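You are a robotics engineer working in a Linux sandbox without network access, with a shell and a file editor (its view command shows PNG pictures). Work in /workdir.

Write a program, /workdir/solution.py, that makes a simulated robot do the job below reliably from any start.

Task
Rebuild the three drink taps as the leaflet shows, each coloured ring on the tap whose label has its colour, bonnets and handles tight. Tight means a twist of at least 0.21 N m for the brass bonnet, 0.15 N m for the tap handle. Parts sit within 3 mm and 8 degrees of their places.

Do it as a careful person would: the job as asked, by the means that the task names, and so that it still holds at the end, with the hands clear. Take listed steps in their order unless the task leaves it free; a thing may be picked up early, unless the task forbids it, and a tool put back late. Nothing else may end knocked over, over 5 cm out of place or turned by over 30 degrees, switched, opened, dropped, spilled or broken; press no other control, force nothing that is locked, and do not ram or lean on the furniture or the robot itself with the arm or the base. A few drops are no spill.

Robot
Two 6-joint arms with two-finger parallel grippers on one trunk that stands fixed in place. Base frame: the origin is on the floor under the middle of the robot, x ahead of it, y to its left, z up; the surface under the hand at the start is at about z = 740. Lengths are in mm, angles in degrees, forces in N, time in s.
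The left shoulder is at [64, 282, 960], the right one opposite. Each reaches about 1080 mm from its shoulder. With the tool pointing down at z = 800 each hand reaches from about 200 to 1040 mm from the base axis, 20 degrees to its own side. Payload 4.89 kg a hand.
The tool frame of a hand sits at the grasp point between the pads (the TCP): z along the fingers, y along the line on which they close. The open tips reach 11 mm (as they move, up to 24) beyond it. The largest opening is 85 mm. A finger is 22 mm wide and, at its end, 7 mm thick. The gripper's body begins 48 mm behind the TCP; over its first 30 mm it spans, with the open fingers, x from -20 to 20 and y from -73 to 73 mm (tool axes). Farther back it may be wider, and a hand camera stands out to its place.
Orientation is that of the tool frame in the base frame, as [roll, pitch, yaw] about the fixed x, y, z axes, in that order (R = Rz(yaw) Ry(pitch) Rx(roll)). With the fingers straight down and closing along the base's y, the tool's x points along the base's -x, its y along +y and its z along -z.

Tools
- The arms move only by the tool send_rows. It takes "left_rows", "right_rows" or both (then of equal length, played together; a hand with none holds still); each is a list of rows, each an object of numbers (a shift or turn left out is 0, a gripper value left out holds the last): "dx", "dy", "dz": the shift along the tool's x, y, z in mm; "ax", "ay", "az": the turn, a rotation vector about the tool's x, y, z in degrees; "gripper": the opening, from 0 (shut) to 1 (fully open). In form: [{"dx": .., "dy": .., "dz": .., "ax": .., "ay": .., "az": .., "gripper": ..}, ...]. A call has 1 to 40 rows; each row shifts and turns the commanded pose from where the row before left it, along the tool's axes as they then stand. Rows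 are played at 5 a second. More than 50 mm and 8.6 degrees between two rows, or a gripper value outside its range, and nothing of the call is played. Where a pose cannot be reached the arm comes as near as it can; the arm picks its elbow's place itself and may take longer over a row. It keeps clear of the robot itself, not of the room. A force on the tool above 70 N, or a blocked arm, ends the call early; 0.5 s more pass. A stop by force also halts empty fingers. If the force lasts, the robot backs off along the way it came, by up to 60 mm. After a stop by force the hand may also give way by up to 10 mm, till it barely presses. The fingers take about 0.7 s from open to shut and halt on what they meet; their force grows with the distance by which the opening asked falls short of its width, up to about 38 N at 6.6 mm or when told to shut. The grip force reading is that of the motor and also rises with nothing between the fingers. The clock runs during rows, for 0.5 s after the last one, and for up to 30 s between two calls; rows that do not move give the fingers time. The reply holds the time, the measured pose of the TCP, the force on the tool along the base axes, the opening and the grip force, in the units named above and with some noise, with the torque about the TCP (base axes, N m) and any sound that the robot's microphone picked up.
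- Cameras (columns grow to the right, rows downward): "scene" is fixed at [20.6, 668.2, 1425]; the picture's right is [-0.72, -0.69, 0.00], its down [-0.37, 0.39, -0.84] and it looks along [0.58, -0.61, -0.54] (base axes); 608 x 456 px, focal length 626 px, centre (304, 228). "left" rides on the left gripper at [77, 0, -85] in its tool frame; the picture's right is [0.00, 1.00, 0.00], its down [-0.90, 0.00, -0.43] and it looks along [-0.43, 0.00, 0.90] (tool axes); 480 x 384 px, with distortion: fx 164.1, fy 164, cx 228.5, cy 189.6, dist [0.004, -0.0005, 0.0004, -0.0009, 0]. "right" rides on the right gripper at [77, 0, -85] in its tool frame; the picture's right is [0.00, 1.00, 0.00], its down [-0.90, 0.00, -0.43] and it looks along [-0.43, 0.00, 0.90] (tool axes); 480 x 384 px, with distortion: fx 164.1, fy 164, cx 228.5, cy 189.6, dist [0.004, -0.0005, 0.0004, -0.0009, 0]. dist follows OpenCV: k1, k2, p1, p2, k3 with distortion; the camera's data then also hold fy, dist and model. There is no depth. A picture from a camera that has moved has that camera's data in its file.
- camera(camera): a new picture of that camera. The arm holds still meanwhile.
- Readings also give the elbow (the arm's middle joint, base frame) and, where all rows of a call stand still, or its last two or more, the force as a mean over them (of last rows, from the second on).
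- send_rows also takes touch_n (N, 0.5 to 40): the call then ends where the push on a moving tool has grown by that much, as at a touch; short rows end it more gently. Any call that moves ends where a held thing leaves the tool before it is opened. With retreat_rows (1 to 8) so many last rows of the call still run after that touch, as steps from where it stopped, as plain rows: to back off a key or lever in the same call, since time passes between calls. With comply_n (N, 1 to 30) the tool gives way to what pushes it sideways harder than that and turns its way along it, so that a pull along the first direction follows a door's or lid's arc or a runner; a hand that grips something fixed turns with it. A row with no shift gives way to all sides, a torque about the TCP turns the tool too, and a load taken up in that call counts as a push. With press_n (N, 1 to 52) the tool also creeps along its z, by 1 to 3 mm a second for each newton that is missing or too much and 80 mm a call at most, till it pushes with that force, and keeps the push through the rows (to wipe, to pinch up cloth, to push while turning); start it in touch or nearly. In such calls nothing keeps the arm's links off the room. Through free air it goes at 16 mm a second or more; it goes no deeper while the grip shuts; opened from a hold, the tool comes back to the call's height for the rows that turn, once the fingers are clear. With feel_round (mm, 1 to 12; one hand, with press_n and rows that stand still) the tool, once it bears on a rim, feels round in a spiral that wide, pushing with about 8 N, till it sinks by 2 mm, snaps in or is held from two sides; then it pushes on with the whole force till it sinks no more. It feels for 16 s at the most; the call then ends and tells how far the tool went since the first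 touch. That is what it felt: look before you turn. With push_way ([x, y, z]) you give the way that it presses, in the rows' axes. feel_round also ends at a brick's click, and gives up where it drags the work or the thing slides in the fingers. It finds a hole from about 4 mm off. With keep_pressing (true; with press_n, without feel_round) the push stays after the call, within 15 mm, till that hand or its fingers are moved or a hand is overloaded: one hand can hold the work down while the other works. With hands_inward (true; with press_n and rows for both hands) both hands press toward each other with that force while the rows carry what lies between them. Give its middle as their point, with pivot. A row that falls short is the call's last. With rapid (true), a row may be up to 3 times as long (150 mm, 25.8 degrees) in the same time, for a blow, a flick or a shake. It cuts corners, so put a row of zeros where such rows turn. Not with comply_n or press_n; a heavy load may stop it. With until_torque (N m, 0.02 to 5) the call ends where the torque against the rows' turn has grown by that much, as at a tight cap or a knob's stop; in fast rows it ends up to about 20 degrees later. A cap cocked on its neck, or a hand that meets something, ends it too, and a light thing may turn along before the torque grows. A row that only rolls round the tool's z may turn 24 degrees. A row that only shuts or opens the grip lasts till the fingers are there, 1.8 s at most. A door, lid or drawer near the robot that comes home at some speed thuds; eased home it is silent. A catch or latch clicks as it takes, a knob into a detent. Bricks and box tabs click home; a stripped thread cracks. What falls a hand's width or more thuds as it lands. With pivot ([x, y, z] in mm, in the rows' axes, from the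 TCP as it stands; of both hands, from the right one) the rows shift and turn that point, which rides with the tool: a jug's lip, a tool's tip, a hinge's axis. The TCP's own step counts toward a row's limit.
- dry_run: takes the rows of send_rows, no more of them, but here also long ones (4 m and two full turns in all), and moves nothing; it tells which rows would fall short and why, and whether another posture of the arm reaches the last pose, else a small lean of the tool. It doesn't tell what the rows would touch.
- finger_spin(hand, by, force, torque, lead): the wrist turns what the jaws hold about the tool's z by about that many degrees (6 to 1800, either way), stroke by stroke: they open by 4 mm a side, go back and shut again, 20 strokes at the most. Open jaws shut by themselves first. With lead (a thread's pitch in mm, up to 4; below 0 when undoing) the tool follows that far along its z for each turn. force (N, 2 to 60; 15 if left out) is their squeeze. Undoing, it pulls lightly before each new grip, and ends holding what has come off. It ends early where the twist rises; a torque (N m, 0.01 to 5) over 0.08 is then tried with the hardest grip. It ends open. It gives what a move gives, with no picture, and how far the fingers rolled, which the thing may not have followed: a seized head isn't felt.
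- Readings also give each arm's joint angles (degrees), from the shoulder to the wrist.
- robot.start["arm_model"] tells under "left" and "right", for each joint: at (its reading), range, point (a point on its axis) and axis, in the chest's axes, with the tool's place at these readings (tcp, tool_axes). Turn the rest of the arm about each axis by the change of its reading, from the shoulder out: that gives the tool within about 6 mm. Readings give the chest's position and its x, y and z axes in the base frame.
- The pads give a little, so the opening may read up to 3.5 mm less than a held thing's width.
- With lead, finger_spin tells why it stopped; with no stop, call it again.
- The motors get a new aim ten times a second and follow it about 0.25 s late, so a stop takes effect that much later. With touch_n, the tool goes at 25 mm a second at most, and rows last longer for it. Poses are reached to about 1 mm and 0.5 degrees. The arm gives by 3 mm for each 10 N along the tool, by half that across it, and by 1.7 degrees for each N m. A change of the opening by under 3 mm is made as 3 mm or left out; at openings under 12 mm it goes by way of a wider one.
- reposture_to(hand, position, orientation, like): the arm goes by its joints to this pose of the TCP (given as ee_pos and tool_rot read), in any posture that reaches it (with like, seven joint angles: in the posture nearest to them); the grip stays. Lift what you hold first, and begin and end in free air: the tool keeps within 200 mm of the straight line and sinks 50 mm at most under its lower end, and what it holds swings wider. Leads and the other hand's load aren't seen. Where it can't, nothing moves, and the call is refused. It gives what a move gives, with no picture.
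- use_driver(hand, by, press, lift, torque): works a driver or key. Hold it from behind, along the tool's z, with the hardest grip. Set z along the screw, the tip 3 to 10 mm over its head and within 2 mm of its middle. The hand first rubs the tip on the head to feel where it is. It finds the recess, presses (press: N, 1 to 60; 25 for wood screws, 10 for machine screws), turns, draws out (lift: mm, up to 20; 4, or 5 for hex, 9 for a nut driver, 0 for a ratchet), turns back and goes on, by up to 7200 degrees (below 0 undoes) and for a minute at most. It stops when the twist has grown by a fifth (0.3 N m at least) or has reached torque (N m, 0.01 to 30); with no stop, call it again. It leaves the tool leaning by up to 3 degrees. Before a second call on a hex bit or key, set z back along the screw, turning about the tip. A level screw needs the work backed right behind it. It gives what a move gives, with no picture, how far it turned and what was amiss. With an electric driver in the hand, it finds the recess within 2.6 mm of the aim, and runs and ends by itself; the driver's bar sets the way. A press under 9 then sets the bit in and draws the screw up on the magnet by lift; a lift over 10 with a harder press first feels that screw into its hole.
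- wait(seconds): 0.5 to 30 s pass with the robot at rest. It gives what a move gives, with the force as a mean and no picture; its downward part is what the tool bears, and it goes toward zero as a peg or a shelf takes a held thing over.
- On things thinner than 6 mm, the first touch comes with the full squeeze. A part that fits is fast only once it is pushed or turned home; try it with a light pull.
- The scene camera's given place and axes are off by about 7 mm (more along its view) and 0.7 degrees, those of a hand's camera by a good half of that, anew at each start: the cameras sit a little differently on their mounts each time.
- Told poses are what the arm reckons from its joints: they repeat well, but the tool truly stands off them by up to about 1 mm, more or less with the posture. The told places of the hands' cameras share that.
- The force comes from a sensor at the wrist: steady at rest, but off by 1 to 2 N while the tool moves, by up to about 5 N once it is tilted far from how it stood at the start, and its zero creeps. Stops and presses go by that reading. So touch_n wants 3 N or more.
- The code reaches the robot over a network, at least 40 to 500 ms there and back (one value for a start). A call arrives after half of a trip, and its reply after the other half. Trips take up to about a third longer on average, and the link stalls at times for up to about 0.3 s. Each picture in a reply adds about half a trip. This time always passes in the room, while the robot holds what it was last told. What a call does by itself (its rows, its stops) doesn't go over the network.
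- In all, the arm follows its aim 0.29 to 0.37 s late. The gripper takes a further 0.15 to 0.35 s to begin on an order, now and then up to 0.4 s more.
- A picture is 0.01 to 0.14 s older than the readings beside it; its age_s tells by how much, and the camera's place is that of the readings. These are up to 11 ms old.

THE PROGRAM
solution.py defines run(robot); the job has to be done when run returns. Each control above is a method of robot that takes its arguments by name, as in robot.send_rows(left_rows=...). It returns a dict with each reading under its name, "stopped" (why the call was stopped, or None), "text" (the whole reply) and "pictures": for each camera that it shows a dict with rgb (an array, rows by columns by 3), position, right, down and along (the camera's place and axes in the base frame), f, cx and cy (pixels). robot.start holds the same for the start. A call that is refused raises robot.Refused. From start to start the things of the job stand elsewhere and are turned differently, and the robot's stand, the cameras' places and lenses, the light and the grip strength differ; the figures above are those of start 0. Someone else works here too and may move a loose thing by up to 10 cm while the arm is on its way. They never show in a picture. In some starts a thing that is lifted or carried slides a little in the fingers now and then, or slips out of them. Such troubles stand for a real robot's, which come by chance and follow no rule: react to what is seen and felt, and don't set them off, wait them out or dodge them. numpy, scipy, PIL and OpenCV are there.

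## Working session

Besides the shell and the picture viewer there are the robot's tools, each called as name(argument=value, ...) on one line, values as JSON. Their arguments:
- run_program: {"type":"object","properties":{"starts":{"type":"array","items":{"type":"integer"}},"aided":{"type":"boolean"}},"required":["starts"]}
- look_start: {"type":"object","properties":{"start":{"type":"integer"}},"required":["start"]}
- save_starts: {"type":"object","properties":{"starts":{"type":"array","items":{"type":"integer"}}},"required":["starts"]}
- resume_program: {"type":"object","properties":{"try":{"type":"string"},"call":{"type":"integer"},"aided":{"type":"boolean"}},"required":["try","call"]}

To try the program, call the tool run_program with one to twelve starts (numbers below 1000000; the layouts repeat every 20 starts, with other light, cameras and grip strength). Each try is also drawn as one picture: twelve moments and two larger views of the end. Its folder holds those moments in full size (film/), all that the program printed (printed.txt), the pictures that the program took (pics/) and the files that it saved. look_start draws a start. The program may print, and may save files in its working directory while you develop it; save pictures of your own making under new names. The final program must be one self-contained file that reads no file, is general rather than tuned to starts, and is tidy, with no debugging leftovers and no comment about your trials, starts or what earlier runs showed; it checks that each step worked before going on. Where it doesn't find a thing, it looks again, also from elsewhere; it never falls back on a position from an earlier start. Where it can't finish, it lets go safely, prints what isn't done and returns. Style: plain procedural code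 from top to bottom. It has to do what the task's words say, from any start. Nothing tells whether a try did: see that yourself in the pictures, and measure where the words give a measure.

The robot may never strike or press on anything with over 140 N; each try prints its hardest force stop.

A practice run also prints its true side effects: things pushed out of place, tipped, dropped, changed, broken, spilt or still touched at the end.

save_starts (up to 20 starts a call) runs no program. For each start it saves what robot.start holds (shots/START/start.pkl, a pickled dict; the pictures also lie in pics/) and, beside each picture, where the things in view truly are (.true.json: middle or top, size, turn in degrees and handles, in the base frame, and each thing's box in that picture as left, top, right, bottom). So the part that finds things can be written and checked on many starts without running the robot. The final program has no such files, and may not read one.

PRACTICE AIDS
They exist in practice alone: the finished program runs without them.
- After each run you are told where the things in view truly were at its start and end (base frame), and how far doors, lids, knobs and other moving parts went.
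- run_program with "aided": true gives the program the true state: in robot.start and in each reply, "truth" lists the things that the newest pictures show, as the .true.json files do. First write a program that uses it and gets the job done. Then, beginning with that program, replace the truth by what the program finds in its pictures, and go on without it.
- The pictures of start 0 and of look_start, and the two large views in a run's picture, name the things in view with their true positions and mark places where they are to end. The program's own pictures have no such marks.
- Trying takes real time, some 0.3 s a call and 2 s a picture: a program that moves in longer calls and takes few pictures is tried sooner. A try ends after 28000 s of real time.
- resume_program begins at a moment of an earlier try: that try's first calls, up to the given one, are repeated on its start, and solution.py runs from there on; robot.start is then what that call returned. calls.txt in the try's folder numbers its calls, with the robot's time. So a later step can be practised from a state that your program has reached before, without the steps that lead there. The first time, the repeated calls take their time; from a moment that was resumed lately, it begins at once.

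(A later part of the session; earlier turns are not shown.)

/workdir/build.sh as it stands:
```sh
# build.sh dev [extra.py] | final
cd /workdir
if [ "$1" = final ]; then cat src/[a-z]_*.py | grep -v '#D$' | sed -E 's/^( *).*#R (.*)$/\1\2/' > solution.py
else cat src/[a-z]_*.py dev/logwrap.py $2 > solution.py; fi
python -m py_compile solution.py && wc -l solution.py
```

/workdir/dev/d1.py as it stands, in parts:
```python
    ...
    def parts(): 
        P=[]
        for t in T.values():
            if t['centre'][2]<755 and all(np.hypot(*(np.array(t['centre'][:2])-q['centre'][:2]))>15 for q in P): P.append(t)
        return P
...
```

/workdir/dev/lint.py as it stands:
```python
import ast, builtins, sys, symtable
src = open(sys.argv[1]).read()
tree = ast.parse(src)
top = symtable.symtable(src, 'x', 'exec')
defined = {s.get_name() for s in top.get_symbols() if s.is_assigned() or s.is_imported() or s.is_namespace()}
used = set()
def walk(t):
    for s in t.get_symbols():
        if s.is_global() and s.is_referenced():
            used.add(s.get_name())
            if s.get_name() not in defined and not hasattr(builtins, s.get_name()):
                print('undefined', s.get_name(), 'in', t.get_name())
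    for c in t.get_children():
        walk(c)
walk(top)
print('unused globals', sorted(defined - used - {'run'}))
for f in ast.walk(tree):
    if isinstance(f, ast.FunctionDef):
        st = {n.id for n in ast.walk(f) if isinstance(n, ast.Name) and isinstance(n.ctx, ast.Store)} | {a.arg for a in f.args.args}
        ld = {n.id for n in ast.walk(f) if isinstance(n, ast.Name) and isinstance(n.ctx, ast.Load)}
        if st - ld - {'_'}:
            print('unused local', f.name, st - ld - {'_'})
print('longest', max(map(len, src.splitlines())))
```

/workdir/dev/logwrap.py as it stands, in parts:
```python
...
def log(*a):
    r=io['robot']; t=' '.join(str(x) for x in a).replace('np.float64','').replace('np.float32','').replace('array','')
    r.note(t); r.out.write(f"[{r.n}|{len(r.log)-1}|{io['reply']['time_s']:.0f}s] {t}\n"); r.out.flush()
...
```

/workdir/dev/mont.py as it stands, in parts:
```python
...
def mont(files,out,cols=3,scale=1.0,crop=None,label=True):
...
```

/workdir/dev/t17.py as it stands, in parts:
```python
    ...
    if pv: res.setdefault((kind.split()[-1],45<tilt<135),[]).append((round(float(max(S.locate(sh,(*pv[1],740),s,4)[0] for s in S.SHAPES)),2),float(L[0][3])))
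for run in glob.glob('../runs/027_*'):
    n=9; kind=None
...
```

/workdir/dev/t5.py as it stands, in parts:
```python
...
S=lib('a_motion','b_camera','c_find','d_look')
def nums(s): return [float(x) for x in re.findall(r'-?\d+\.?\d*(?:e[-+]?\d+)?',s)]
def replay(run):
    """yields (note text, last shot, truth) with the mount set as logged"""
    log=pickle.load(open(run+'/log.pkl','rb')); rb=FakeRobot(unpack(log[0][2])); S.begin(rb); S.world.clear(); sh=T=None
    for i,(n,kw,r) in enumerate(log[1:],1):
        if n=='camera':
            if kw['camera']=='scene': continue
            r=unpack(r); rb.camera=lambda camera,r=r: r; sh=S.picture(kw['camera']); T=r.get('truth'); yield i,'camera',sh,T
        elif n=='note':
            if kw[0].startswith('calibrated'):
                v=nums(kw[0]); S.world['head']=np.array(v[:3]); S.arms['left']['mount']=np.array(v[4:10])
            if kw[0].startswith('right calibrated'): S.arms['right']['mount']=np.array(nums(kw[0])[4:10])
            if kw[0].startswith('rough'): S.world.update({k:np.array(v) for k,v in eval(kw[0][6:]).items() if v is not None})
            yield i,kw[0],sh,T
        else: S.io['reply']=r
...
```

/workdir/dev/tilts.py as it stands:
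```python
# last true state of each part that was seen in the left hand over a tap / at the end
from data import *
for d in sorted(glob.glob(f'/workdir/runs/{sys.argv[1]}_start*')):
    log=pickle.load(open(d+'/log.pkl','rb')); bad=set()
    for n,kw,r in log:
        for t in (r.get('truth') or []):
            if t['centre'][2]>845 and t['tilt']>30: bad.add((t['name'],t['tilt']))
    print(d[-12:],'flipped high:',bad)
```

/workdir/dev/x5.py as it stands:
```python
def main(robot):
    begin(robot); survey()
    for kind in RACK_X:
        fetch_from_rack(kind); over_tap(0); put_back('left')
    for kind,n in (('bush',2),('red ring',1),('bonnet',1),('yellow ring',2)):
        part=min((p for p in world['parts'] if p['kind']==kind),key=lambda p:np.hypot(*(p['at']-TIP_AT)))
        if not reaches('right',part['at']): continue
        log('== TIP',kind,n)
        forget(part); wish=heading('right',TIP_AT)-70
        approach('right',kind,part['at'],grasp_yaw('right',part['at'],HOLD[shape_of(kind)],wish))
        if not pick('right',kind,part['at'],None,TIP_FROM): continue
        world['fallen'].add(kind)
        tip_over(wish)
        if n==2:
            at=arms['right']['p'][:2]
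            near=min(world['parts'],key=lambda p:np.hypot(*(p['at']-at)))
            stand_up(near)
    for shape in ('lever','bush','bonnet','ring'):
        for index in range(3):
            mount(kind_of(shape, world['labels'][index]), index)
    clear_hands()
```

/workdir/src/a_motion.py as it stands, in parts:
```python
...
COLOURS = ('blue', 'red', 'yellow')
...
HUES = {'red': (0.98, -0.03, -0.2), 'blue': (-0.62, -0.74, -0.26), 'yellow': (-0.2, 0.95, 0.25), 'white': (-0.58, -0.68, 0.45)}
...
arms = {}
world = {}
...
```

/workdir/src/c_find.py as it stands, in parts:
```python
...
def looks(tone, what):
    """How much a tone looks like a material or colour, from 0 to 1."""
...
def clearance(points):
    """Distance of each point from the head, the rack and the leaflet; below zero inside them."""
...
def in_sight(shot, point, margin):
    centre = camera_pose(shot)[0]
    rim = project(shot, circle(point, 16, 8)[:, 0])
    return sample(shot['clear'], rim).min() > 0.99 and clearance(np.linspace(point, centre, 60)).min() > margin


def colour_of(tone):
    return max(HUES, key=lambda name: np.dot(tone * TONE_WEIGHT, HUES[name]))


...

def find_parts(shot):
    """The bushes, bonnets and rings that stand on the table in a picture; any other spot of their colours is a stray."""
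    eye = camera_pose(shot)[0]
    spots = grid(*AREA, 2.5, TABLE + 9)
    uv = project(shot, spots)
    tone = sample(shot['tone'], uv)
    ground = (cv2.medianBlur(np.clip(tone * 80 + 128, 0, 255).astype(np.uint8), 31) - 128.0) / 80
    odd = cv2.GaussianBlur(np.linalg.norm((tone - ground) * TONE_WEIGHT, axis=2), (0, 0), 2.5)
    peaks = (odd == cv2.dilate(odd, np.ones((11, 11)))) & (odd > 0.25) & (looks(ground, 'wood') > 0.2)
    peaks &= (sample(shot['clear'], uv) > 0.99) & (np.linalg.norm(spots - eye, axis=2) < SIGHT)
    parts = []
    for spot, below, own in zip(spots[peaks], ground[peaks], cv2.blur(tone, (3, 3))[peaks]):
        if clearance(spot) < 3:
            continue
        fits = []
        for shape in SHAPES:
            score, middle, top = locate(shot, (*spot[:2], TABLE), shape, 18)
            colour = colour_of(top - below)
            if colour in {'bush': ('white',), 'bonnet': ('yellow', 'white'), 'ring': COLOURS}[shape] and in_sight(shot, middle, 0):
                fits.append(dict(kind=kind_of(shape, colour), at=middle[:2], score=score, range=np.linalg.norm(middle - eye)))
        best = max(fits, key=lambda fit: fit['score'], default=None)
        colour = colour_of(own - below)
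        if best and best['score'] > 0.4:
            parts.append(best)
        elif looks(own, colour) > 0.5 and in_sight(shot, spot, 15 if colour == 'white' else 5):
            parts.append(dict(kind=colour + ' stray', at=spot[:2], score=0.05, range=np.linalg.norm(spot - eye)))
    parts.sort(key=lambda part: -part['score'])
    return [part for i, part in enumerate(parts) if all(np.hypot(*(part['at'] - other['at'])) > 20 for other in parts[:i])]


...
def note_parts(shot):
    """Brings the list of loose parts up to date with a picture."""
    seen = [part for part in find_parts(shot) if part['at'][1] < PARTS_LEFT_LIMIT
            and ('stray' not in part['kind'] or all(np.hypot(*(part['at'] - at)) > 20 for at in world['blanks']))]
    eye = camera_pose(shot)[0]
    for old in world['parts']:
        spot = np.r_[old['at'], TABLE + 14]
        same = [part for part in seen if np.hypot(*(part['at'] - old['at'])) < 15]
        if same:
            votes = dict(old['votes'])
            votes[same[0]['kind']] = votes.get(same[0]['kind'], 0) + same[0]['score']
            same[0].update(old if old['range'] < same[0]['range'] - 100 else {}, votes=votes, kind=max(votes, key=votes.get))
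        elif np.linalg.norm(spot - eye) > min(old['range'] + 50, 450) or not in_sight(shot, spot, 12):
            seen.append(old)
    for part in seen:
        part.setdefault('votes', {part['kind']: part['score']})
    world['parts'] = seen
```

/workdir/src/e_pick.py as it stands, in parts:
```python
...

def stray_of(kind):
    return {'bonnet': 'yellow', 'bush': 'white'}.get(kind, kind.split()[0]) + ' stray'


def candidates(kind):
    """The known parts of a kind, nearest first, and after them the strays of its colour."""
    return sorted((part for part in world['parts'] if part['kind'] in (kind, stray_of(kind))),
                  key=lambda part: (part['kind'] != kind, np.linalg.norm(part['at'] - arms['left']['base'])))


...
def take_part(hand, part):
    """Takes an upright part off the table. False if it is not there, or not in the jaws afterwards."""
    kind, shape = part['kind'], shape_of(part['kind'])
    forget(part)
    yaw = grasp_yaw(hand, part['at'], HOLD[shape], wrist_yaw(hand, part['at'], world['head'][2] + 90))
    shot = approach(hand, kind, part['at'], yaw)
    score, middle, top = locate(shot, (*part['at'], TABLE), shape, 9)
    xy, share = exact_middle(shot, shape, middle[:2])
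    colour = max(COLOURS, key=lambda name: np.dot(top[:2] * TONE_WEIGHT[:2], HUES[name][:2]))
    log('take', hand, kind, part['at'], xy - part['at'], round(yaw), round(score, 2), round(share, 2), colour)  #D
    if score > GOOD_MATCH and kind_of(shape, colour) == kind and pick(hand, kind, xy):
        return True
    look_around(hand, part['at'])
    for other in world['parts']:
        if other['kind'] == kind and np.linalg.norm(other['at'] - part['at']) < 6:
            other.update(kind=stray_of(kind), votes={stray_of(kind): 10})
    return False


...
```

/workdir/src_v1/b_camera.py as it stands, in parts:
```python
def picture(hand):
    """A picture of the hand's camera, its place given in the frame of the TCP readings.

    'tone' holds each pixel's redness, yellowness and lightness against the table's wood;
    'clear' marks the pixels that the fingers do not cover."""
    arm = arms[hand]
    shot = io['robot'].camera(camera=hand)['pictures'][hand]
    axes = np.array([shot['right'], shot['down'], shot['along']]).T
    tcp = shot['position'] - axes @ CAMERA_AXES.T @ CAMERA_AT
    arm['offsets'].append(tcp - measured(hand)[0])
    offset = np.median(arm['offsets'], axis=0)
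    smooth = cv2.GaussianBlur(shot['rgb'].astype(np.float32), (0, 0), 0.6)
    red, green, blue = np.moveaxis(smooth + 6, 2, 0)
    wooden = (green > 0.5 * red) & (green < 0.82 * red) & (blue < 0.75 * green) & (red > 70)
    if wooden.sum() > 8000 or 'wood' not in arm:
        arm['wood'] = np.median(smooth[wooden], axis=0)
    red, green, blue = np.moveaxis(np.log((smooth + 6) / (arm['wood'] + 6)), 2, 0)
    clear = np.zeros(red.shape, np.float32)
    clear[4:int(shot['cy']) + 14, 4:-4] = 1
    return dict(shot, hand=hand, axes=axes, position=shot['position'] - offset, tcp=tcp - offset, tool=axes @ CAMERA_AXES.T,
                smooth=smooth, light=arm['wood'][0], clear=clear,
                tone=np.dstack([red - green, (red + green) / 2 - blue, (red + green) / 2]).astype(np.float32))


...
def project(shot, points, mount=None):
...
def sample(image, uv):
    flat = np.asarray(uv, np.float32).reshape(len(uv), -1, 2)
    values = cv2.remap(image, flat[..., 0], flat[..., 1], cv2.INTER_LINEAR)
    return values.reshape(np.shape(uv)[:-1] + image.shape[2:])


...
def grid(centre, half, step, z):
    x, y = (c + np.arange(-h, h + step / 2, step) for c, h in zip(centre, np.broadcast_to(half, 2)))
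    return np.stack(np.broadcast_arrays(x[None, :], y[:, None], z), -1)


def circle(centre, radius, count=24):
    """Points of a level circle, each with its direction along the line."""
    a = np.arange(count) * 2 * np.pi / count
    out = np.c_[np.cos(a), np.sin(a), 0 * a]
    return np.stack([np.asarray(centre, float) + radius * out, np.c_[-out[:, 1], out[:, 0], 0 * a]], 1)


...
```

View /workdir/v/a.png

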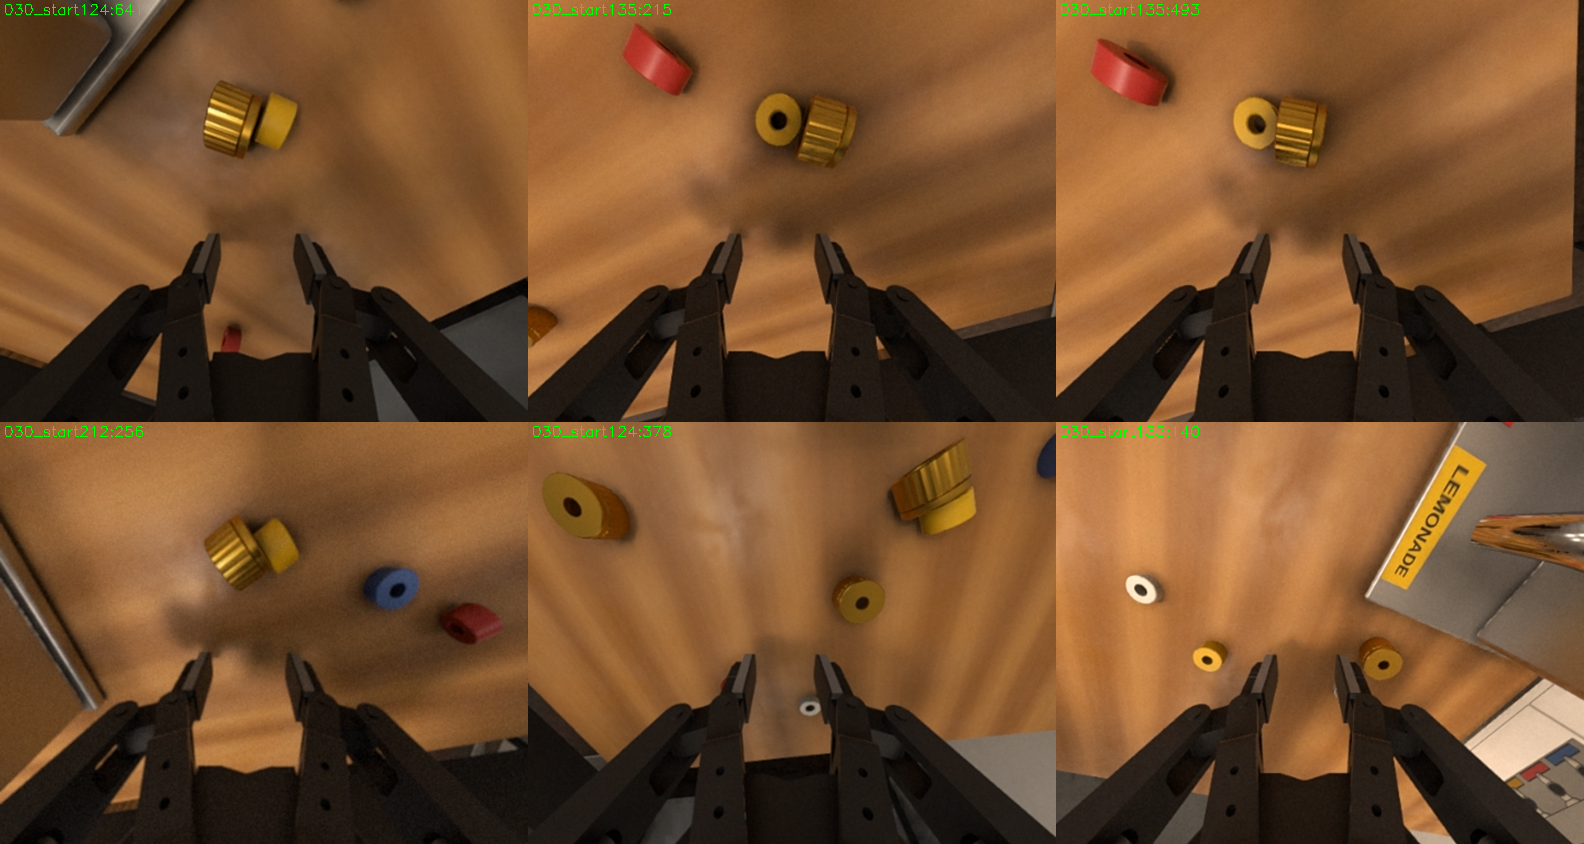

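```bash
cd /workdir/dev && cat > t18.py <<'EOF'
from t5 import *
S.log=lambda *a: None
ims=[]; stat={}
for run in sorted(glob.glob('../runs/030_*'))+sorted(glob.glob('../runs/027_*')):
    for i,t,sh,T in replay(run):
        if t!='camera' or sh['tcp'][2]<930 or 'head' not in S.world: continue
        ly=[x for x in T if 45<x['tilt']<135 and x['centre'][2]<760]
        ly=[x for x in ly if S.in_sight(sh,np.array(x['centre']),5) and np.linalg.norm(x['centre']-sh['position'])<480]
        if not ly: continue
        F=S.find_parts(sh)
        for x in ly:
            c=np.array(x['centre'])
            if any(o is not x and np.hypot(*(o['centre'][:2]-c[:2]))<35 for o in T): continue
            hit=[p['kind'] for p in F if np.hypot(*(p['at']-c[:2]))<16]
            stat.setdefault(x['name'],[]).append(hit[0] if hit else None)
            if 'bonnet' in x['name']:
                uv=S.project(sh,S.grid(c[:2],40,0.7,749)); im=np.ascontiguousarray(S.sample(sh['rgb'],uv)[...,::-1])
                cv2.putText(im,f"{run[-3:]}:{i} {(hit or ['-'])[0][:3]}",(1,10),0,0.35,(0,255,0),1); ims.append(im)
                tone=S.sample(sh['tone'],S.project(sh,S.grid(c[:2],5,2.5,749))).mean((0,1)); g=np.median(S.sample(sh['tone'],uv),axis=(0,1))
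                print(run[-3:],i,hit,np.round(tone,2).tolist(),np.round(tone-g,2).tolist(),round(float(np.linalg.norm((tone-g)*S.TONE_WEIGHT)),2)) if not hit else 0
from collections import Counter
for k,v in stat.items(): print(k,Counter(v))
mont(ims[:78],'/workdir/v/a.png',13)
EOF
python t18.py | cut -c1-200 | sed -E 's/([0-9]\.[0-9]{2})[0-9]+/\1/g'
```

```text
124 231 [] [-0.17, 0.07, 0.28] [-0.11, 0.20, 0.30] 0.46
135 190 [] [-0.17, 0.05, 0.31] [-0.11, 0.20, 0.21] 0.4
213 187 [] [-0.20, -0.25, 0.27] [-0.15, -0.05, 0.21] 0.38
nylon bush Counter({'white stray': 8})
red ring Counter({'red stray': 61})
brass bonnet Counter({'yellow stray': 11, None: 3})
yellow ring Counter({'yellow stray': 8})
blue ring Counter({'blue stray': 2})
```

View /workdir/v/a.png

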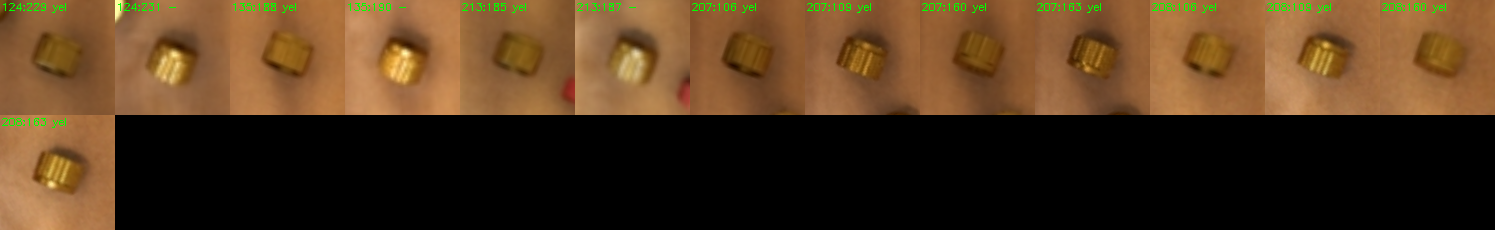

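```bash
cd /workdir && python - <<'EOF'
s=open('src/c_find.py').read()
old=s[s.index("    for spot, below, own in zip"):s.index("        if clearance(spot) < 3")]
s=s.replace(old,"""    shares = np.dstack([cv2.blur(looks(tone, colour), (5, 5) if colour == 'white' else (9, 9)) for colour in HUES])
    for spot, below, share in zip(spots[peaks], ground[peaks], shares[peaks]):
""")
s=s.replace("""        colour = colour_of(own - below)
""","""        colour = list(HUES)[share.argmax()]
""")
s=s.replace("elif looks(own, colour) > 0.5 and","elif share.max() > (0.5 if colour == 'white' else 0.25) and")
open('src/c_find.py','w').write(s)
EOF
cd dev; cat > t19.py <<'EOF'
from t5 import *
from collections import Counter
S.log=lambda *a: None
C=Counter(); ims=[]
for run in sys.argv[1:]:
    known=[]
    for i,t,sh,T in replay(run):
        if t!='camera' or sh['tcp'][2]<970 or 'head' not in S.world: continue
        for p in S.find_parts(sh):
            if 'stray' in p['kind'] and p['at'][1]<500:
                near=[x for x in T if np.hypot(*(x['centre'][:2]-p['at']))<22 and x['centre'][2]<760]
                C[p['kind'],'real' if near else 'false']+=1
                if not near:
                    im=np.ascontiguousarray(S.sample(sh['rgb'],S.project(sh,S.grid(p['at'],40,0.7,749)))[...,::-1]); cv2.putText(im,f"{run[-3:]}:{i} {p['kind'][:3]}",(1,10),0,0.35,(0,255,0),1); ims.append(im)
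print(C); 
if ims: mont(ims[:52],'/workdir/v/b.png',13)
EOF
(python t18.py | cut -c1-200 | sed -E 's/([0-9]\.[0-9]{2})[0-9]+/\1/g' & python t19.py ../runs/028_* ../runs/030_*; wait)
```

```text
124 231 [] [-0.17, 0.07, 0.28] [-0.11, 0.20, 0.30] 0.46
135 190 [] [-0.17, 0.05, 0.31] [-0.11, 0.20, 0.21] 0.4
213 187 [] [-0.20, -0.25, 0.27] [-0.15, -0.05, 0.21] 0.38
nylon bush Counter({'white stray': 8})
red ring Counter({'red stray': 61})
brass bonnet Counter({'yellow stray': 11, None: 3})
yellow ring Counter({'yellow stray': 8})
blue ring Counter({'blue stray': 2})
Counter({('red stray', 'real'): 69, ('yellow stray', 'real'): 43, ('red stray', 'false'): 31, ('yellow stray', 'false'): 11, ('white stray', 'real'): 8, ('blue stray', 'real'): 1, ('blue stray', 'false'): 1})
```

```bash
cd /workdir/dev && cat > t20.py <<'EOF'
from t5 import *
np.set_printoptions(precision=2)
S.log=lambda *a: None
for run,k in (('124',231),('135',190),('213',187)):
    for i,t,sh,T in replay('../runs/030_start'+run):
        if i==k:
            c=[np.array(x['centre']) for x in T if 'bonnet' in x['name'] and x['tilt']>45][0]
            spots = S.grid(*S.AREA, 2.5, 749); tone = S.sample(sh['tone'], S.project(sh, spots))
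            ground = (cv2.medianBlur(np.clip(tone * 80 + 128, 0, 255).astype(np.uint8), 31) - 128.0) / 80
            odd = cv2.GaussianBlur(np.linalg.norm((tone - ground) * S.TONE_WEIGHT, axis=2), (0, 0), 2.5)
            near=np.linalg.norm(spots[...,:2]-c[:2],axis=2)<20
            peaks=(odd == cv2.dilate(odd, np.ones((11, 11))))&near
            print(run,odd[peaks],ground[peaks],S.looks(ground,'wood')[peaks],[ (col,cv2.blur(S.looks(tone,col),(9,9))[peaks]) for col in S.HUES],spots[peaks][:,:2]-c[:2], cv2.blur(tone-ground,(9,9))[peaks])
            break
EOF
python t20.py
```

```text
124 [0.79] [[-0.04 -0.12 -0.03]] [1.] [('red', array([0.1], dtype=float32)), ('blue', array([0.], dtype=float32)), ('yellow', array([0.13], dtype=float32)), ('white', array([0.], dtype=float32))] [[ 7.  -3.5]] [[ 0.02  0.4  -0.21]]
135 [0.82] [[-0.05 -0.14  0.07]] [1.] [('red', array([0.13], dtype=float32)), ('blue', array([0.], dtype=float32)), ('yellow', array([0.13], dtype=float32)), ('white', array([0.], dtype=float32))] [[ 5.  -6.5]] [[ 0.05  0.41 -0.33]]
213 [0.59] [[-0.06 -0.19  0.03]] [1.] [('red', array([0.02], dtype=float32)), ('blue', array([0.], dtype=float32)), ('yellow', array([0.06], dtype=float32)), ('white', array([0.02], dtype=float32))] [[ 3.5 -7. ]] [[ 0.    0.22 -0.25]]
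```

View /workdir/v/b.png

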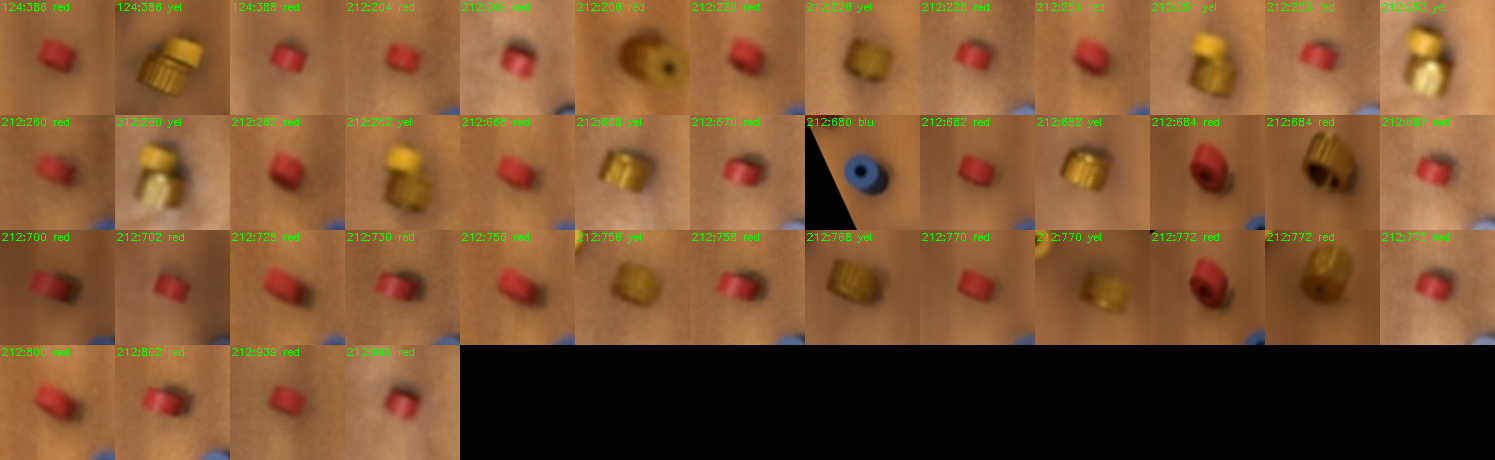

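```bash
cd /workdir && python - <<'EOF'
s=open('src/c_find.py').read()
a=s.index("    shares = np.dstack"); b=s.index("        if clearance(spot) < 3")
s=s[:a]+"    for spot, below, strength in zip(spots[peaks], ground[peaks], odd[peaks]):\n"+s[b:]
s=s.replace("""        colour = list(HUES)[share.argmax()]
""","")
a=s.index("        elif share.max()"); b=s.index("    parts.sort(")
s=s[:a]+"""        elif strength > 0.4 and in_sight(shot, spot, 5):
            parts.append(dict(kind='stray', at=spot[:2], score=0.05, range=np.linalg.norm(spot - eye), strength=strength))
"""+s[b:]
s=s.replace("any other spot of their colours is a stray","any other distinct spot is a stray")
open('src/c_find.py','w').write(s)
EOF
cd dev; cat > t19.py <<'EOF'
from t5 import *
S.log=lambda *a: None
ims=[]; real=[]
for run in sys.argv[2:]:
    known=[]; n=0
    for i,t,sh,T in replay(run):
        if t!='camera' or sh['tcp'][2]<970 or 'head' not in S.world or (i>14 and sh['width' if 0 else 'tcp'][2]<979): continue
        known+= [x['centre'][:2] for x in T if x['centre'][2]<760 and x['centre'][:2] not in known]
        for p in S.find_parts(sh):
            if 'stray' in p['kind'] and p['at'][1]<500:
                if any(np.hypot(*(k-p['at']))<25 for k in known): real.append(round(float(p['strength']),2)); continue
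                im=np.ascontiguousarray(S.sample(sh['rgb'],S.project(sh,S.grid(p['at'],40,0.7,749)))[...,::-1]); cv2.putText(im,f"{run[-3:]}:{i} {p['strength']:.2f}",(1,10),0,0.35,(0,255,0),1); ims.append(im)
print(len(ims),sorted(real)[:30],len(real))
if ims: mont(ims[:78],sys.argv[1],13)
EOF
sed -i 's/^            if kw\[0\].startswith(.rough.): S.world.update.*/&/' t5.py
python - <<'EOF'
s=open('/workdir/dev/t5.py').read()
s=s.replace("S.world.clear(); sh=T=None","S.world.clear(); sh=T=None\n    for n,kw,r in log:\n        if n=='note' and kw[0].startswith('rough'): S.world.update({k:np.array(v) for k,v in eval(kw[0][6:]).items() if v is not None})\n        if n=='note' and kw[0].startswith('calibrated'): v=nums(kw[0]); S.world['head']=np.array(v[:3]); S.arms['left']['mount']=np.array(v[4:10])\n        if n=='note' and kw[0].startswith('parts'): RACK=np.array(nums(kw[0].split('] [')[1])[:3]); S.world['rack']=RACK; break")
s=s.replace("            if kw[0].startswith('rough'): S.world.update({k:np.array(v) for k,v in eval(kw[0][6:]).items() if v is not None})\n","")
open('/workdir/dev/t5.py','w').write(s)
EOF
(python t19.py /workdir/v/a.png ../runs/028_* ../runs/022_*  & python t19.py /workdir/v/b.png ../runs/026_* ../runs/030_start1*; wait)
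```

```text
88 [0.64, 0.66, 0.66, 0.67, 0.68, 0.73, 0.79, 0.91, 0.99, 1.07, 1.16, 1.18, 1.25, 1.32, 1.36, 1.38, 1.42, 1.43] 18
161 [0.48, 0.5, 0.55, 0.56, 0.6, 0.61, 0.62, 0.66, 0.7, 0.76, 0.78, 0.79, 0.8, 0.82, 0.82, 0.84, 0.84, 0.85, 0.86, 0.86, 0.88, 0.88, 0.89, 0.9, 0.91, 0.91, 0.91, 0.91, 0.92, 0.93] 117
```

View /workdir/v/a.png

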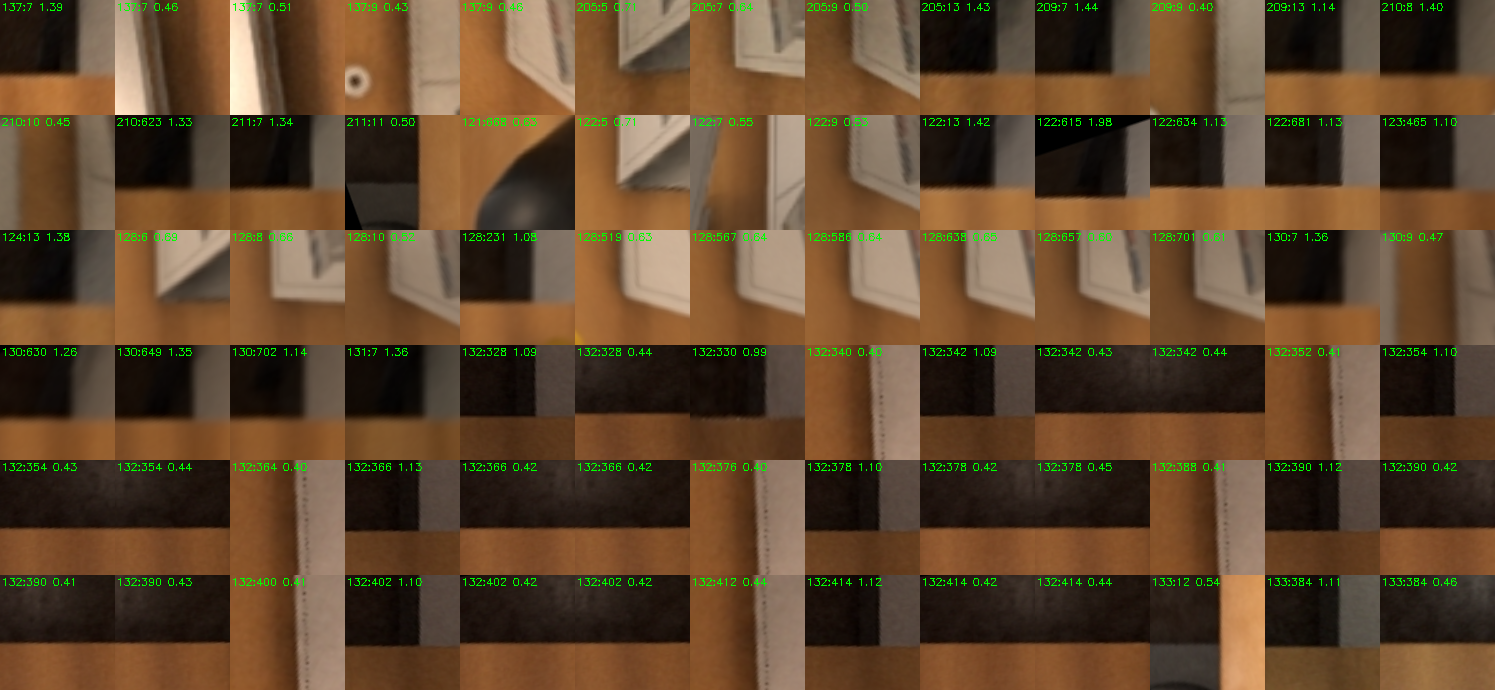

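```bash
cd /workdir && python - <<'EOF'
s=open('src/c_find.py').read()
s=s.replace("""        elif strength > 0.4 and in_sight(shot, spot, 5):
""","""        elif strength > 0.4 and in_sight(shot, spot, 5) and stands_out(shot, spot):
""")
s=s.replace("def find_parts(shot):",'''def stands_out(shot, spot):
    """Whether a spot has a part's colour, or else wood all round it."""
    own, around = (sample(shot['tone'], project(shot, points)) for points in (grid(spot[:2], 8, 2, spot[2]), circle(spot, 32)[:, 0]))
    return max(looks(own, colour).mean() for colour in COLOURS) > 0.25 or looks(around, 'wood').mean() > 0.8


def find_parts(shot):''')
open('src/c_find.py','w').write(s)
EOF
cd dev; (python t19.py /workdir/v/a.png ../runs/028_* ../runs/022_*  & python t19.py /workdir/v/b.png ../runs/026_* ../runs/030_start1*; wait); python t18.py | cut -c1-200
```

```text
0 [0.64, 0.66, 0.66, 0.67, 0.68, 0.73, 0.79, 0.91, 0.99, 1.07, 1.16, 1.18, 1.25, 1.32, 1.36, 1.38, 1.42, 1.43] 18
1 [0.48, 0.5, 0.55, 0.56, 0.6, 0.61, 0.62, 0.66, 0.7, 0.76, 0.78, 0.79, 0.8, 0.82, 0.82, 0.84, 0.84, 0.85, 0.86, 0.86, 0.88, 0.88, 0.89, 0.9, 0.91, 0.91, 0.91, 0.91, 0.92, 0.93] 117
nylon bush Counter({'stray': 8})
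red ring Counter({'stray': 61})
brass bonnet Counter({'stray': 14})
yellow ring Counter({'stray': 8})
blue ring Counter({'stray': 2})
```

```bash
cd /workdir && python - <<'EOF'
s=open('src/c_find.py').read()
s=s.replace(", strength=strength))","))")
open('src/c_find.py','w').write(s)
s=open('src/d_look.py').read()
s=s.replace("('stray' not in part['kind'] or","(part['kind'] != 'stray' or")
open('src/d_look.py','w').write(s)
s=open('src/e_pick.py').read()
a=s.index("def stray_of"); b=s.index("def candidates")
s=s[:a]+s[b:]
s=s.replace("and after them the strays of its colour.","and after them the strays.").replace("in (kind, stray_of(kind)))","in (kind, 'stray'))")
s=s.replace("other.update(kind=stray_of(kind), votes={stray_of(kind): 10})","other.update(kind='stray', votes={'stray': 10})")
open('src/e_pick.py','w').write(s)
EOF
sh build.sh final; python dev/lint.py solution.py; sed -i "s/for kind in RACK_X:/for kind in ():/; s/for shape in ('lever','bush','bonnet','ring'):/for shape in ('lever','bush','bonnet','ring','handle'):/" dev/x5.py; sh build.sh dev dev/x5.py
```

```text
1100 solution.py
unused globals []
unused local take_part {'share'}
unused local lower_home {'stopped'}
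unused local over_tap {'score'}
longest 133
1183 solution.py
```

run_program(starts=[124,135,214], aided=true)

```text
start 124: the program ran to its end; ended at 1545 s after 862 calls; force stops 0; side effects: none; picture: runs/031_start124/film.png
truly, at the start (base frame, mm): tap head middle [591.0, 26.0, 796.0], turned 79.0 degrees; tap lever middle [479.0, 277.0, 777.0], turned -112.0 degrees; nylon bush middle [447.0, 123.0, 744.0], turned -179.0 degrees; blue ring middle [639.0, -165.0, 747.0], turned 17.0 degrees; tap lever middle [534.0, 254.0, 777.0], turned -112.0 degrees; nylon bush middle [584.0, -257.0, 744.0], turned 81.0 degrees; red ring middle [431.0, -109.0, 747.0], turned -113.0 degrees; tap lever middle [590.0, 232.0, 777.0], turned -112.0 degrees; nylon bush middle [799.0, 73.0, 744.0], turned 88.0 degrees; yellow ring middle [701.0, -167.0, 747.0], turned 2.0 degrees; brass bonnet middle [360.0, -143.0, 750.0], turned 81.0 degrees; tap handle middle [502.0, 333.0, 810.0], turned 68.0 degrees; brass bonnet middle [519.0, -229.0, 750.0], turned 150.0 degrees; tap handle middle [557.0, 310.0, 810.0], turned 68.0 degrees; brass bonnet middle [522.0, -287.0, 750.0], turned 151.0 degrees; tap handle middle [613.0, 287.0, 810.0], turned 68.0 degrees
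truly, at the end (base frame, mm): tap head middle [591.0, 26.0, 796.0], turned 79.0 degrees; blue ring middle [595.0, -66.0, 872.0], turned -62.0 degrees; red ring middle [611.0, 23.0, 872.0], turned -149.0 degrees; yellow ring middle [628.0, 111.0, 872.0], turned -10.0 degrees; brass bonnet middle [594.0, -66.0, 854.0], turned 72.0 degrees; tap handle middle [594.0, -66.0, 925.0], turned 144.0 degrees; brass bonnet middle [611.0, 23.0, 854.0], turned 120.0 degrees; tap handle middle [611.0, 23.0, 925.0], turned 137.0 degrees; brass bonnet middle [628.0, 111.0, 854.0], turned -3.0 degrees; tap handle middle [628.0, 111.0, 925.0], turned 136.0 degrees; catch cup middle [515.0, 610.0, 769.0], turned -90.0 degrees; thumb nut middle [515.0, 690.0, 747.0], turned 90.0 degrees; grind collar middle [595.0, 655.0, 755.0], turned 90.0 degrees; drying rack middle [546.0, 282.0, 758.0], turned -112.0 degrees

start 135: the program ran to its end; ended at 1563 s after 792 calls; force stops 0; side effects: none; picture: runs/031_start135/film.png
truly, at the start (base frame, mm): tap head middle [614.0, 68.0, 796.0], turned -93.0 degrees; tap lever middle [564.0, 286.0, 777.0], turned -76.0 degrees; nylon bush middle [498.0, 49.0, 744.0], turned 6.0 degrees; blue ring middle [661.0, -375.0, 747.0], turned -162.0 degrees; tap lever middle [623.0, 300.0, 777.0], turned -76.0 degrees; nylon bush middle [370.0, -122.0, 744.0], turned -69.0 degrees; red ring middle [638.0, -180.0, 747.0], turned -87.0 degrees; tap lever middle [681.0, 314.0, 777.0], turned -76.0 degrees; nylon bush middle [501.0, -124.0, 744.0], turned 108.0 degrees; yellow ring middle [426.0, -164.0, 747.0], turned -2.0 degrees; brass bonnet middle [412.0, 18.0, 750.0], turned -145.0 degrees; tap handle middle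 [550.0, 345.0, 810.0], turned 104.0 degrees; brass bonnet middle [564.0, -115.0, 750.0], turned 82.0 degrees; tap handle middle [609.0, 359.0, 810.0], turned 104.0 degrees; brass bonnet middle [474.0, -342.0, 750.0], turned 118.0 degrees; tap handle middle [667.0, 373.0, 810.0], turned 104.0 degrees
truly, at the end (base frame, mm): tap head middle [613.0, 68.0, 796.0], turned -93.0 degrees; blue ring middle [597.0, 159.0, 872.0], turned -155.0 degrees; red ring middle [593.0, 70.0, 872.0], turned -84.0 degrees; yellow ring middle [589.0, -20.0, 872.0], turned -18.0 degrees; brass bonnet middle [598.0, 159.0, 854.0], turned -143.0 degrees; tap handle middle [597.0, 159.0, 925.0], turned -44.0 degrees; brass bonnet middle [593.0, 69.0, 854.0], turned -3.0 degrees; tap handle middle [593.0, 69.0, 925.0], turned -46.0 degrees; brass bonnet middle [589.0, -21.0, 854.0], turned 148.0 degrees; tap handle middle [589.0, -20.0, 925.0], turned -39.0 degrees; catch cup middle [515.0, 610.0, 769.0], turned -90.0 degrees; grind collar middle [595.0, 655.0, 755.0], turned 90.0 degrees; drying rack middle [616.0, 330.0, 758.0], turned -76.0 degrees

start 214: the program crashed; ended at 1184 s after 722 calls; force stops 0; side effects: none; picture: runs/031_start214/film.png
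truly, at the start (base frame, mm): tap head middle [578.0, 32.0, 796.0], turned -4.0 degrees; tap lever middle [537.0, 236.0, 777.0], turned -70.0 degrees; nylon bush middle [407.0, -164.0, 744.0], turned -129.0 degrees; blue ring middle [467.0, -244.0, 747.0], turned -113.0 degrees; tap lever middle [593.0, 256.0, 777.0], turned -70.0 degrees; nylon bush middle [701.0, -304.0, 744.0], turned -87.0 degrees; red ring middle [660.0, -297.0, 747.0], turned -121.0 degrees; tap lever middle [649.0, 277.0, 777.0], turned -70.0 degrees; nylon bush middle [559.0, -231.0, 744.0], turned 127.0 degrees; yellow ring middle [470.0, -308.0, 747.0], turned 90.0 degrees; brass bonnet middle [632.0, -108.0, 750.0], turned 52.0 degrees; tap handle middle [516.0, 292.0, 810.0], turned 110.0 degrees; brass bonnet middle [553.0, -178.0, 750.0], turned -49.0 degrees; tap handle middle [572.0, 313.0, 810.0], turned 110.0 degrees; brass bonnet middle [682.0, -170.0, 750.0], turned 113.0 degrees; tap handle middle [629.0, 333.0, 810.0], turned 110.0 degrees
truly, at the end (base frame, mm): tap head middle [578.0, 32.0, 796.0], turned -4.0 degrees; tap lever middle [487.0, 18.0, 861.0], turned 176.0 degrees; nylon bush middle [487.0, 19.0, 856.0], turned -126.0 degrees; blue ring middle [467.0, -245.0, 747.0], turned -113.0 degrees; tap lever middle [577.0, 11.0, 861.0], turned -180.0 degrees; nylon bush middle [303.0, -298.0, 744.0], turned 26.0 degrees; red ring middle [649.0, -359.0, 747.0], turned -123.0 degrees; tap lever middle [665.0, 5.0, 861.0], turned 176.0 degrees; nylon bush middle [425.0, -278.0, 750.0], turned -160.0 degrees; yellow ring middle [355.0, -318.0, 747.0], turned -53.0 degrees; brass bonnet middle [632.0, -108.0, 750.0], turned 52.0 degrees; tap handle middle [516.0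, 292.0, 810.0], turned 110.0 degrees; brass bonnet middle [496.0, -238.0, 756.0], turned 23.0 degrees; tap handle middle [572.0, 313.0, 810.0], turned 110.0 degrees; brass bonnet middle [682.0, -170.0, 750.0], turned 113.0 degrees; tap handle middle [629.0, 333.0, 810.0], turned 110.0 degrees
Traceback (most recent call last):
  File "solution.py", line 1160, in run
    try: (main if 'main' in globals() else real_run)(robot)
         ~~~~~~~~~~~~~~~~~~~~~~~~~~~~~~~~~~~~~~~~~~~^^^^^^^
  File "solution.py", line 1182, in main
    mount(kind_of(shape, world['labels'][index]), index)
    ~~~~~^^^^^^^^^^^^^^^^^^^^^^^^^^^^^^^^^^^^^^^^^^^^^^^
  File "solution.py", line 1085, in mount
    fetch_part(kind)
    ~~~~~~~~~~^^^^^^
  File "solution.py", line 918, in fetch_part
    raise RuntimeError('the %s could not be picked up' % kind)
RuntimeError: the bush could not be picked up
```

```bash
cd /workdir; cat > dev/ev.sh <<'EOF'
for d in /workdir/runs/$1*; do echo "# ${d##*/}"; grep -E "== TIP|== b|== .*ring|ODD|LOST|plan|shade|travel|SOUND|touched${2:+|$2}" $d/log.txt | cut -c1-150 | sed -E 's/^\[[0-9]+\|([0-9]+)\|[0-9]+s\]/\1/; s/ODD stray//; s/[][()]//g; s/ +/ /g' | awk '{printf "%s; ", $0} END{print ""}' | sed 's/; \([0-9]*\) ==/\n\1 ==/g'; done
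EOF
sh dev/ev.sh 031_start214 "tipped|take "; cd dev; python tilts.py 031
```

```text
# 031_start214
174 == TIP bush 2; 188 tipped 405. -290. 404.4 -290.8 759.1 20.8; 200 plan white 20.4 2.08 -0.0; 201 stray 395. -270. 776 'bush', 396.13, -271.46, -69.40943926434329; 215 tipped 405. -290. 405.3 -290.3 759.2 20.8
224 == TIP red ring 1; 232 ODD width red ring 0.0
234 == TIP bonnet 1; 248 tipped 535. -235. 535. -234.4 765.3 30.7
257 == TIP yellow ring 2; 270 tipped 360. -330. 360.7 -329.9 760.7 23.9; 282 plan yellow 23.9 1.42 0.31; 283 stray 352.5 -312.5 776 'yellow ring', 353.1 , -313.59, -69.24422263367768; 297 tipped 360. -330. 360.4 -330.1 759. 23.9
375 == bush 0; 381 plan white 20.7 1.01 0.96; 382 bush 407.75 -163.5 776 'bush', 407.25, -163.01, None; 383 shade bush 0.1; 390 take left bush 407.25 -163.01 -0.62 -1.65 87 0.98 1.0 blue; 397 travel stopped stopped in row 3 left hand: the held thing left the tool; the commanded pose is now the measured one 429.7 -113.5 7; 398 LOST bush 429.7 -113.5 795.5 0.0
404 == bush 0; 410 plan white 20.7 1.02 0.96; 411 bush 412.75 -150.75 775 'bush', 413.19, -148.91, None; 412 shade bush 0.11; 419 take left bush 413.19 -148.91 -0.3 -1.71 83 0.98 0.96 blue
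437 == bush 1; 443 plan white 20.6 1.03 0.97; 444 bush 398.5 -276. 775 'bush', 398.82, -274.9 , None; 445 shade bush 0.25; 459 tipped 430. -300. 430.2 -299.2 759.4 20.1; 471 plan white 20.7 1.0 0.99; 472 bush 701.75 -303. 776 'bush', 701.33, -303.5 , None; 473 shade bush 0.09; 479 take right bush 701.33 -303.5 0.32 -0.43 83 0.95 1.0 blue; 493 plan white 20.8 1.01 0.99; 494 bush 595. -185. 776 'bush', 595.04, -184.97, None; 495 shade bush 0.09; 502 take left bush 595.04 -184.97 -0.54 -1.07 86 0.99 0.98 blue; 509 travel stopped stopped in row 4 left hand: the held thing left the tool; the commanded pose is now the measured one 587. -112.6 7; 510 LOST bush 587. -112.6 794.9 0.0
516 == bush 1; 522 plan white 20.5 1.03 0.99; 523 bush 581.75 -185.75 776 'bush', 581.99, -184.84, None; 524 shade bush 0.24; 538 tipped 290. -300. 296.4 -297.2 794.8 20.1; 550 plan white 21.5 1.03 0.98; 551 bush 303.75 -297. 833 'bush', 303.69, -296.68, None; 552 shade bush 0.16; 559 take left bush 303.69 -296.68 -0.89 -2.1 19 0.98 1.0 blue; 563 ODD width bush 0.0; 573 stray 525. 397.5 774 None; 584 plan white 21.7 1.03 0.98; 585 stray 303.25 -298.25 834 'bush', 303.31, -297.08, None; 586 shade bush 0.16; 593 take left bush 303.31 -297.08 -0.26 -1.68 19 0.97 1.0 blue; 597 ODD width bush 0.0; 609 plan white 21.6 1.03 0.98; 610 stray 303.5 -298.75 834 'bush', 303.67, -297. , None; 611 shade bush 0.14; 618 take left bush 303.67 -297. -0.88 -1.99 14 0.98 1.0 blue; 622 ODD width bush 0.0; 634 plan white 21.8 1.01 0.97; 635 stray 303.5 -298.75 834 'bush', 303.61, -296.8 , None; 636 shade bush 0.17; 643 take left bush 303.61 -296.8 -0.59 -2.03 14 0.98 1.0 blue; 647 ODD width bush 0.0; 659 plan white 21.5 1.02 0.97; 660 stray 303.25 -298.25 833 'bush', 303.73, -297.28, None; 661 shade bush 0.16; 668 take left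 bush 303.73 -297.28 -0.83 -1.62 14 0.98 1.0 blue; 672 ODD width bush 0.0; 684 plan white 21.5 1.04 0.98; 685 stray 303. -298.25 835 'bush', 303.65, -297.14, None; 686 shade bush 0.15; 693 take left bush 303.65 -297.14 -0.88 -1.45 14 0.97 0.98 blue; 697 ODD width bush 0.0; 709 plan white 21.5 1.03 0.98; 710 stray 303.25 -298.75 833 'bush', 303.67, -296.85, None; 711 shade bush 0.17; 718 take left bush 303.67 -296.85 -0.79 -2.06 14 0.98 1.0 blue; 722 ODD width bush 0.0; 734 plan white 21.6 1.03 0.98; 735 stray 303. -298.25 833 'bush', 303.9 , -296.89, None; 736 shade bush 0.16; 743 take left bush 303.9 -296.89 -1.27 -2.08 14 0.98 0.98 blue; 747 ODD width bush 0.0; 759 plan white 21.5 1.04 0.97; 760 stray 303.25 -298.5 834 'bush', 303.43, -297.14, None; 761 shade bush 0.15; 768 take left bush 303.43 -297.14 -0.71 -1.57 14 0.98 1.0 blue; 772 ODD width bush 0.0; 784 plan white 22.0 1.01 0.97; 785 stray 303.25 -298.25 834 'bush', 303.76, -296.85, None; 786 shade bush 0.15; 793 take left bush 303.76 -296.85 -1.21 -1.96 14 0.97 0.98 blue; 797 ODD width bush 0.0; 809 plan white 21.6 1.04 0.98; 810 stray 303.25 -298.5 834 'bush', 303.54, -297.05, None; 811 shade bush 0.15; 818 take left bush 303.54 -297.05 -0.7 -1.65 19 0.97 1.0 blue; 822 ODD width bush 0.0; 834 plan white 21.5 1.04 0.98; 835 stray 303. -298.25 833 'bush', 303.84, -296.96, None; 836 shade bush 0.14; 843 take left bush 303.84 -296.96 -0.81 -1.88 14 0.98 1.0 blue; 847 ODD width bush 0.0; 859 plan white 22.2 1.0 0.98; 860 stray 303.25 -298.5 833 'bush', 303.69, -296.91, None; 861 shade bush 0.15; 868 take left bush 303.69 -296.91 -0.76 -1.72 14 0.97 1.0 blue; 872 ODD width bush 0.0; 884 plan white 21.6 1.03 0.98; 885 stray 303. -298.5 833 'bush', 303.18, -296.78, None; 886 shade bush 0.13; 893 take left bush 303.18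 -296.78 -0.16 -1.63 14 0.97 0.94 blue; 897 ODD width bush 0.0; 
031_start124 flipped high: set()
031_start135 flipped high: set()
031_start214 flipped high: set()
```

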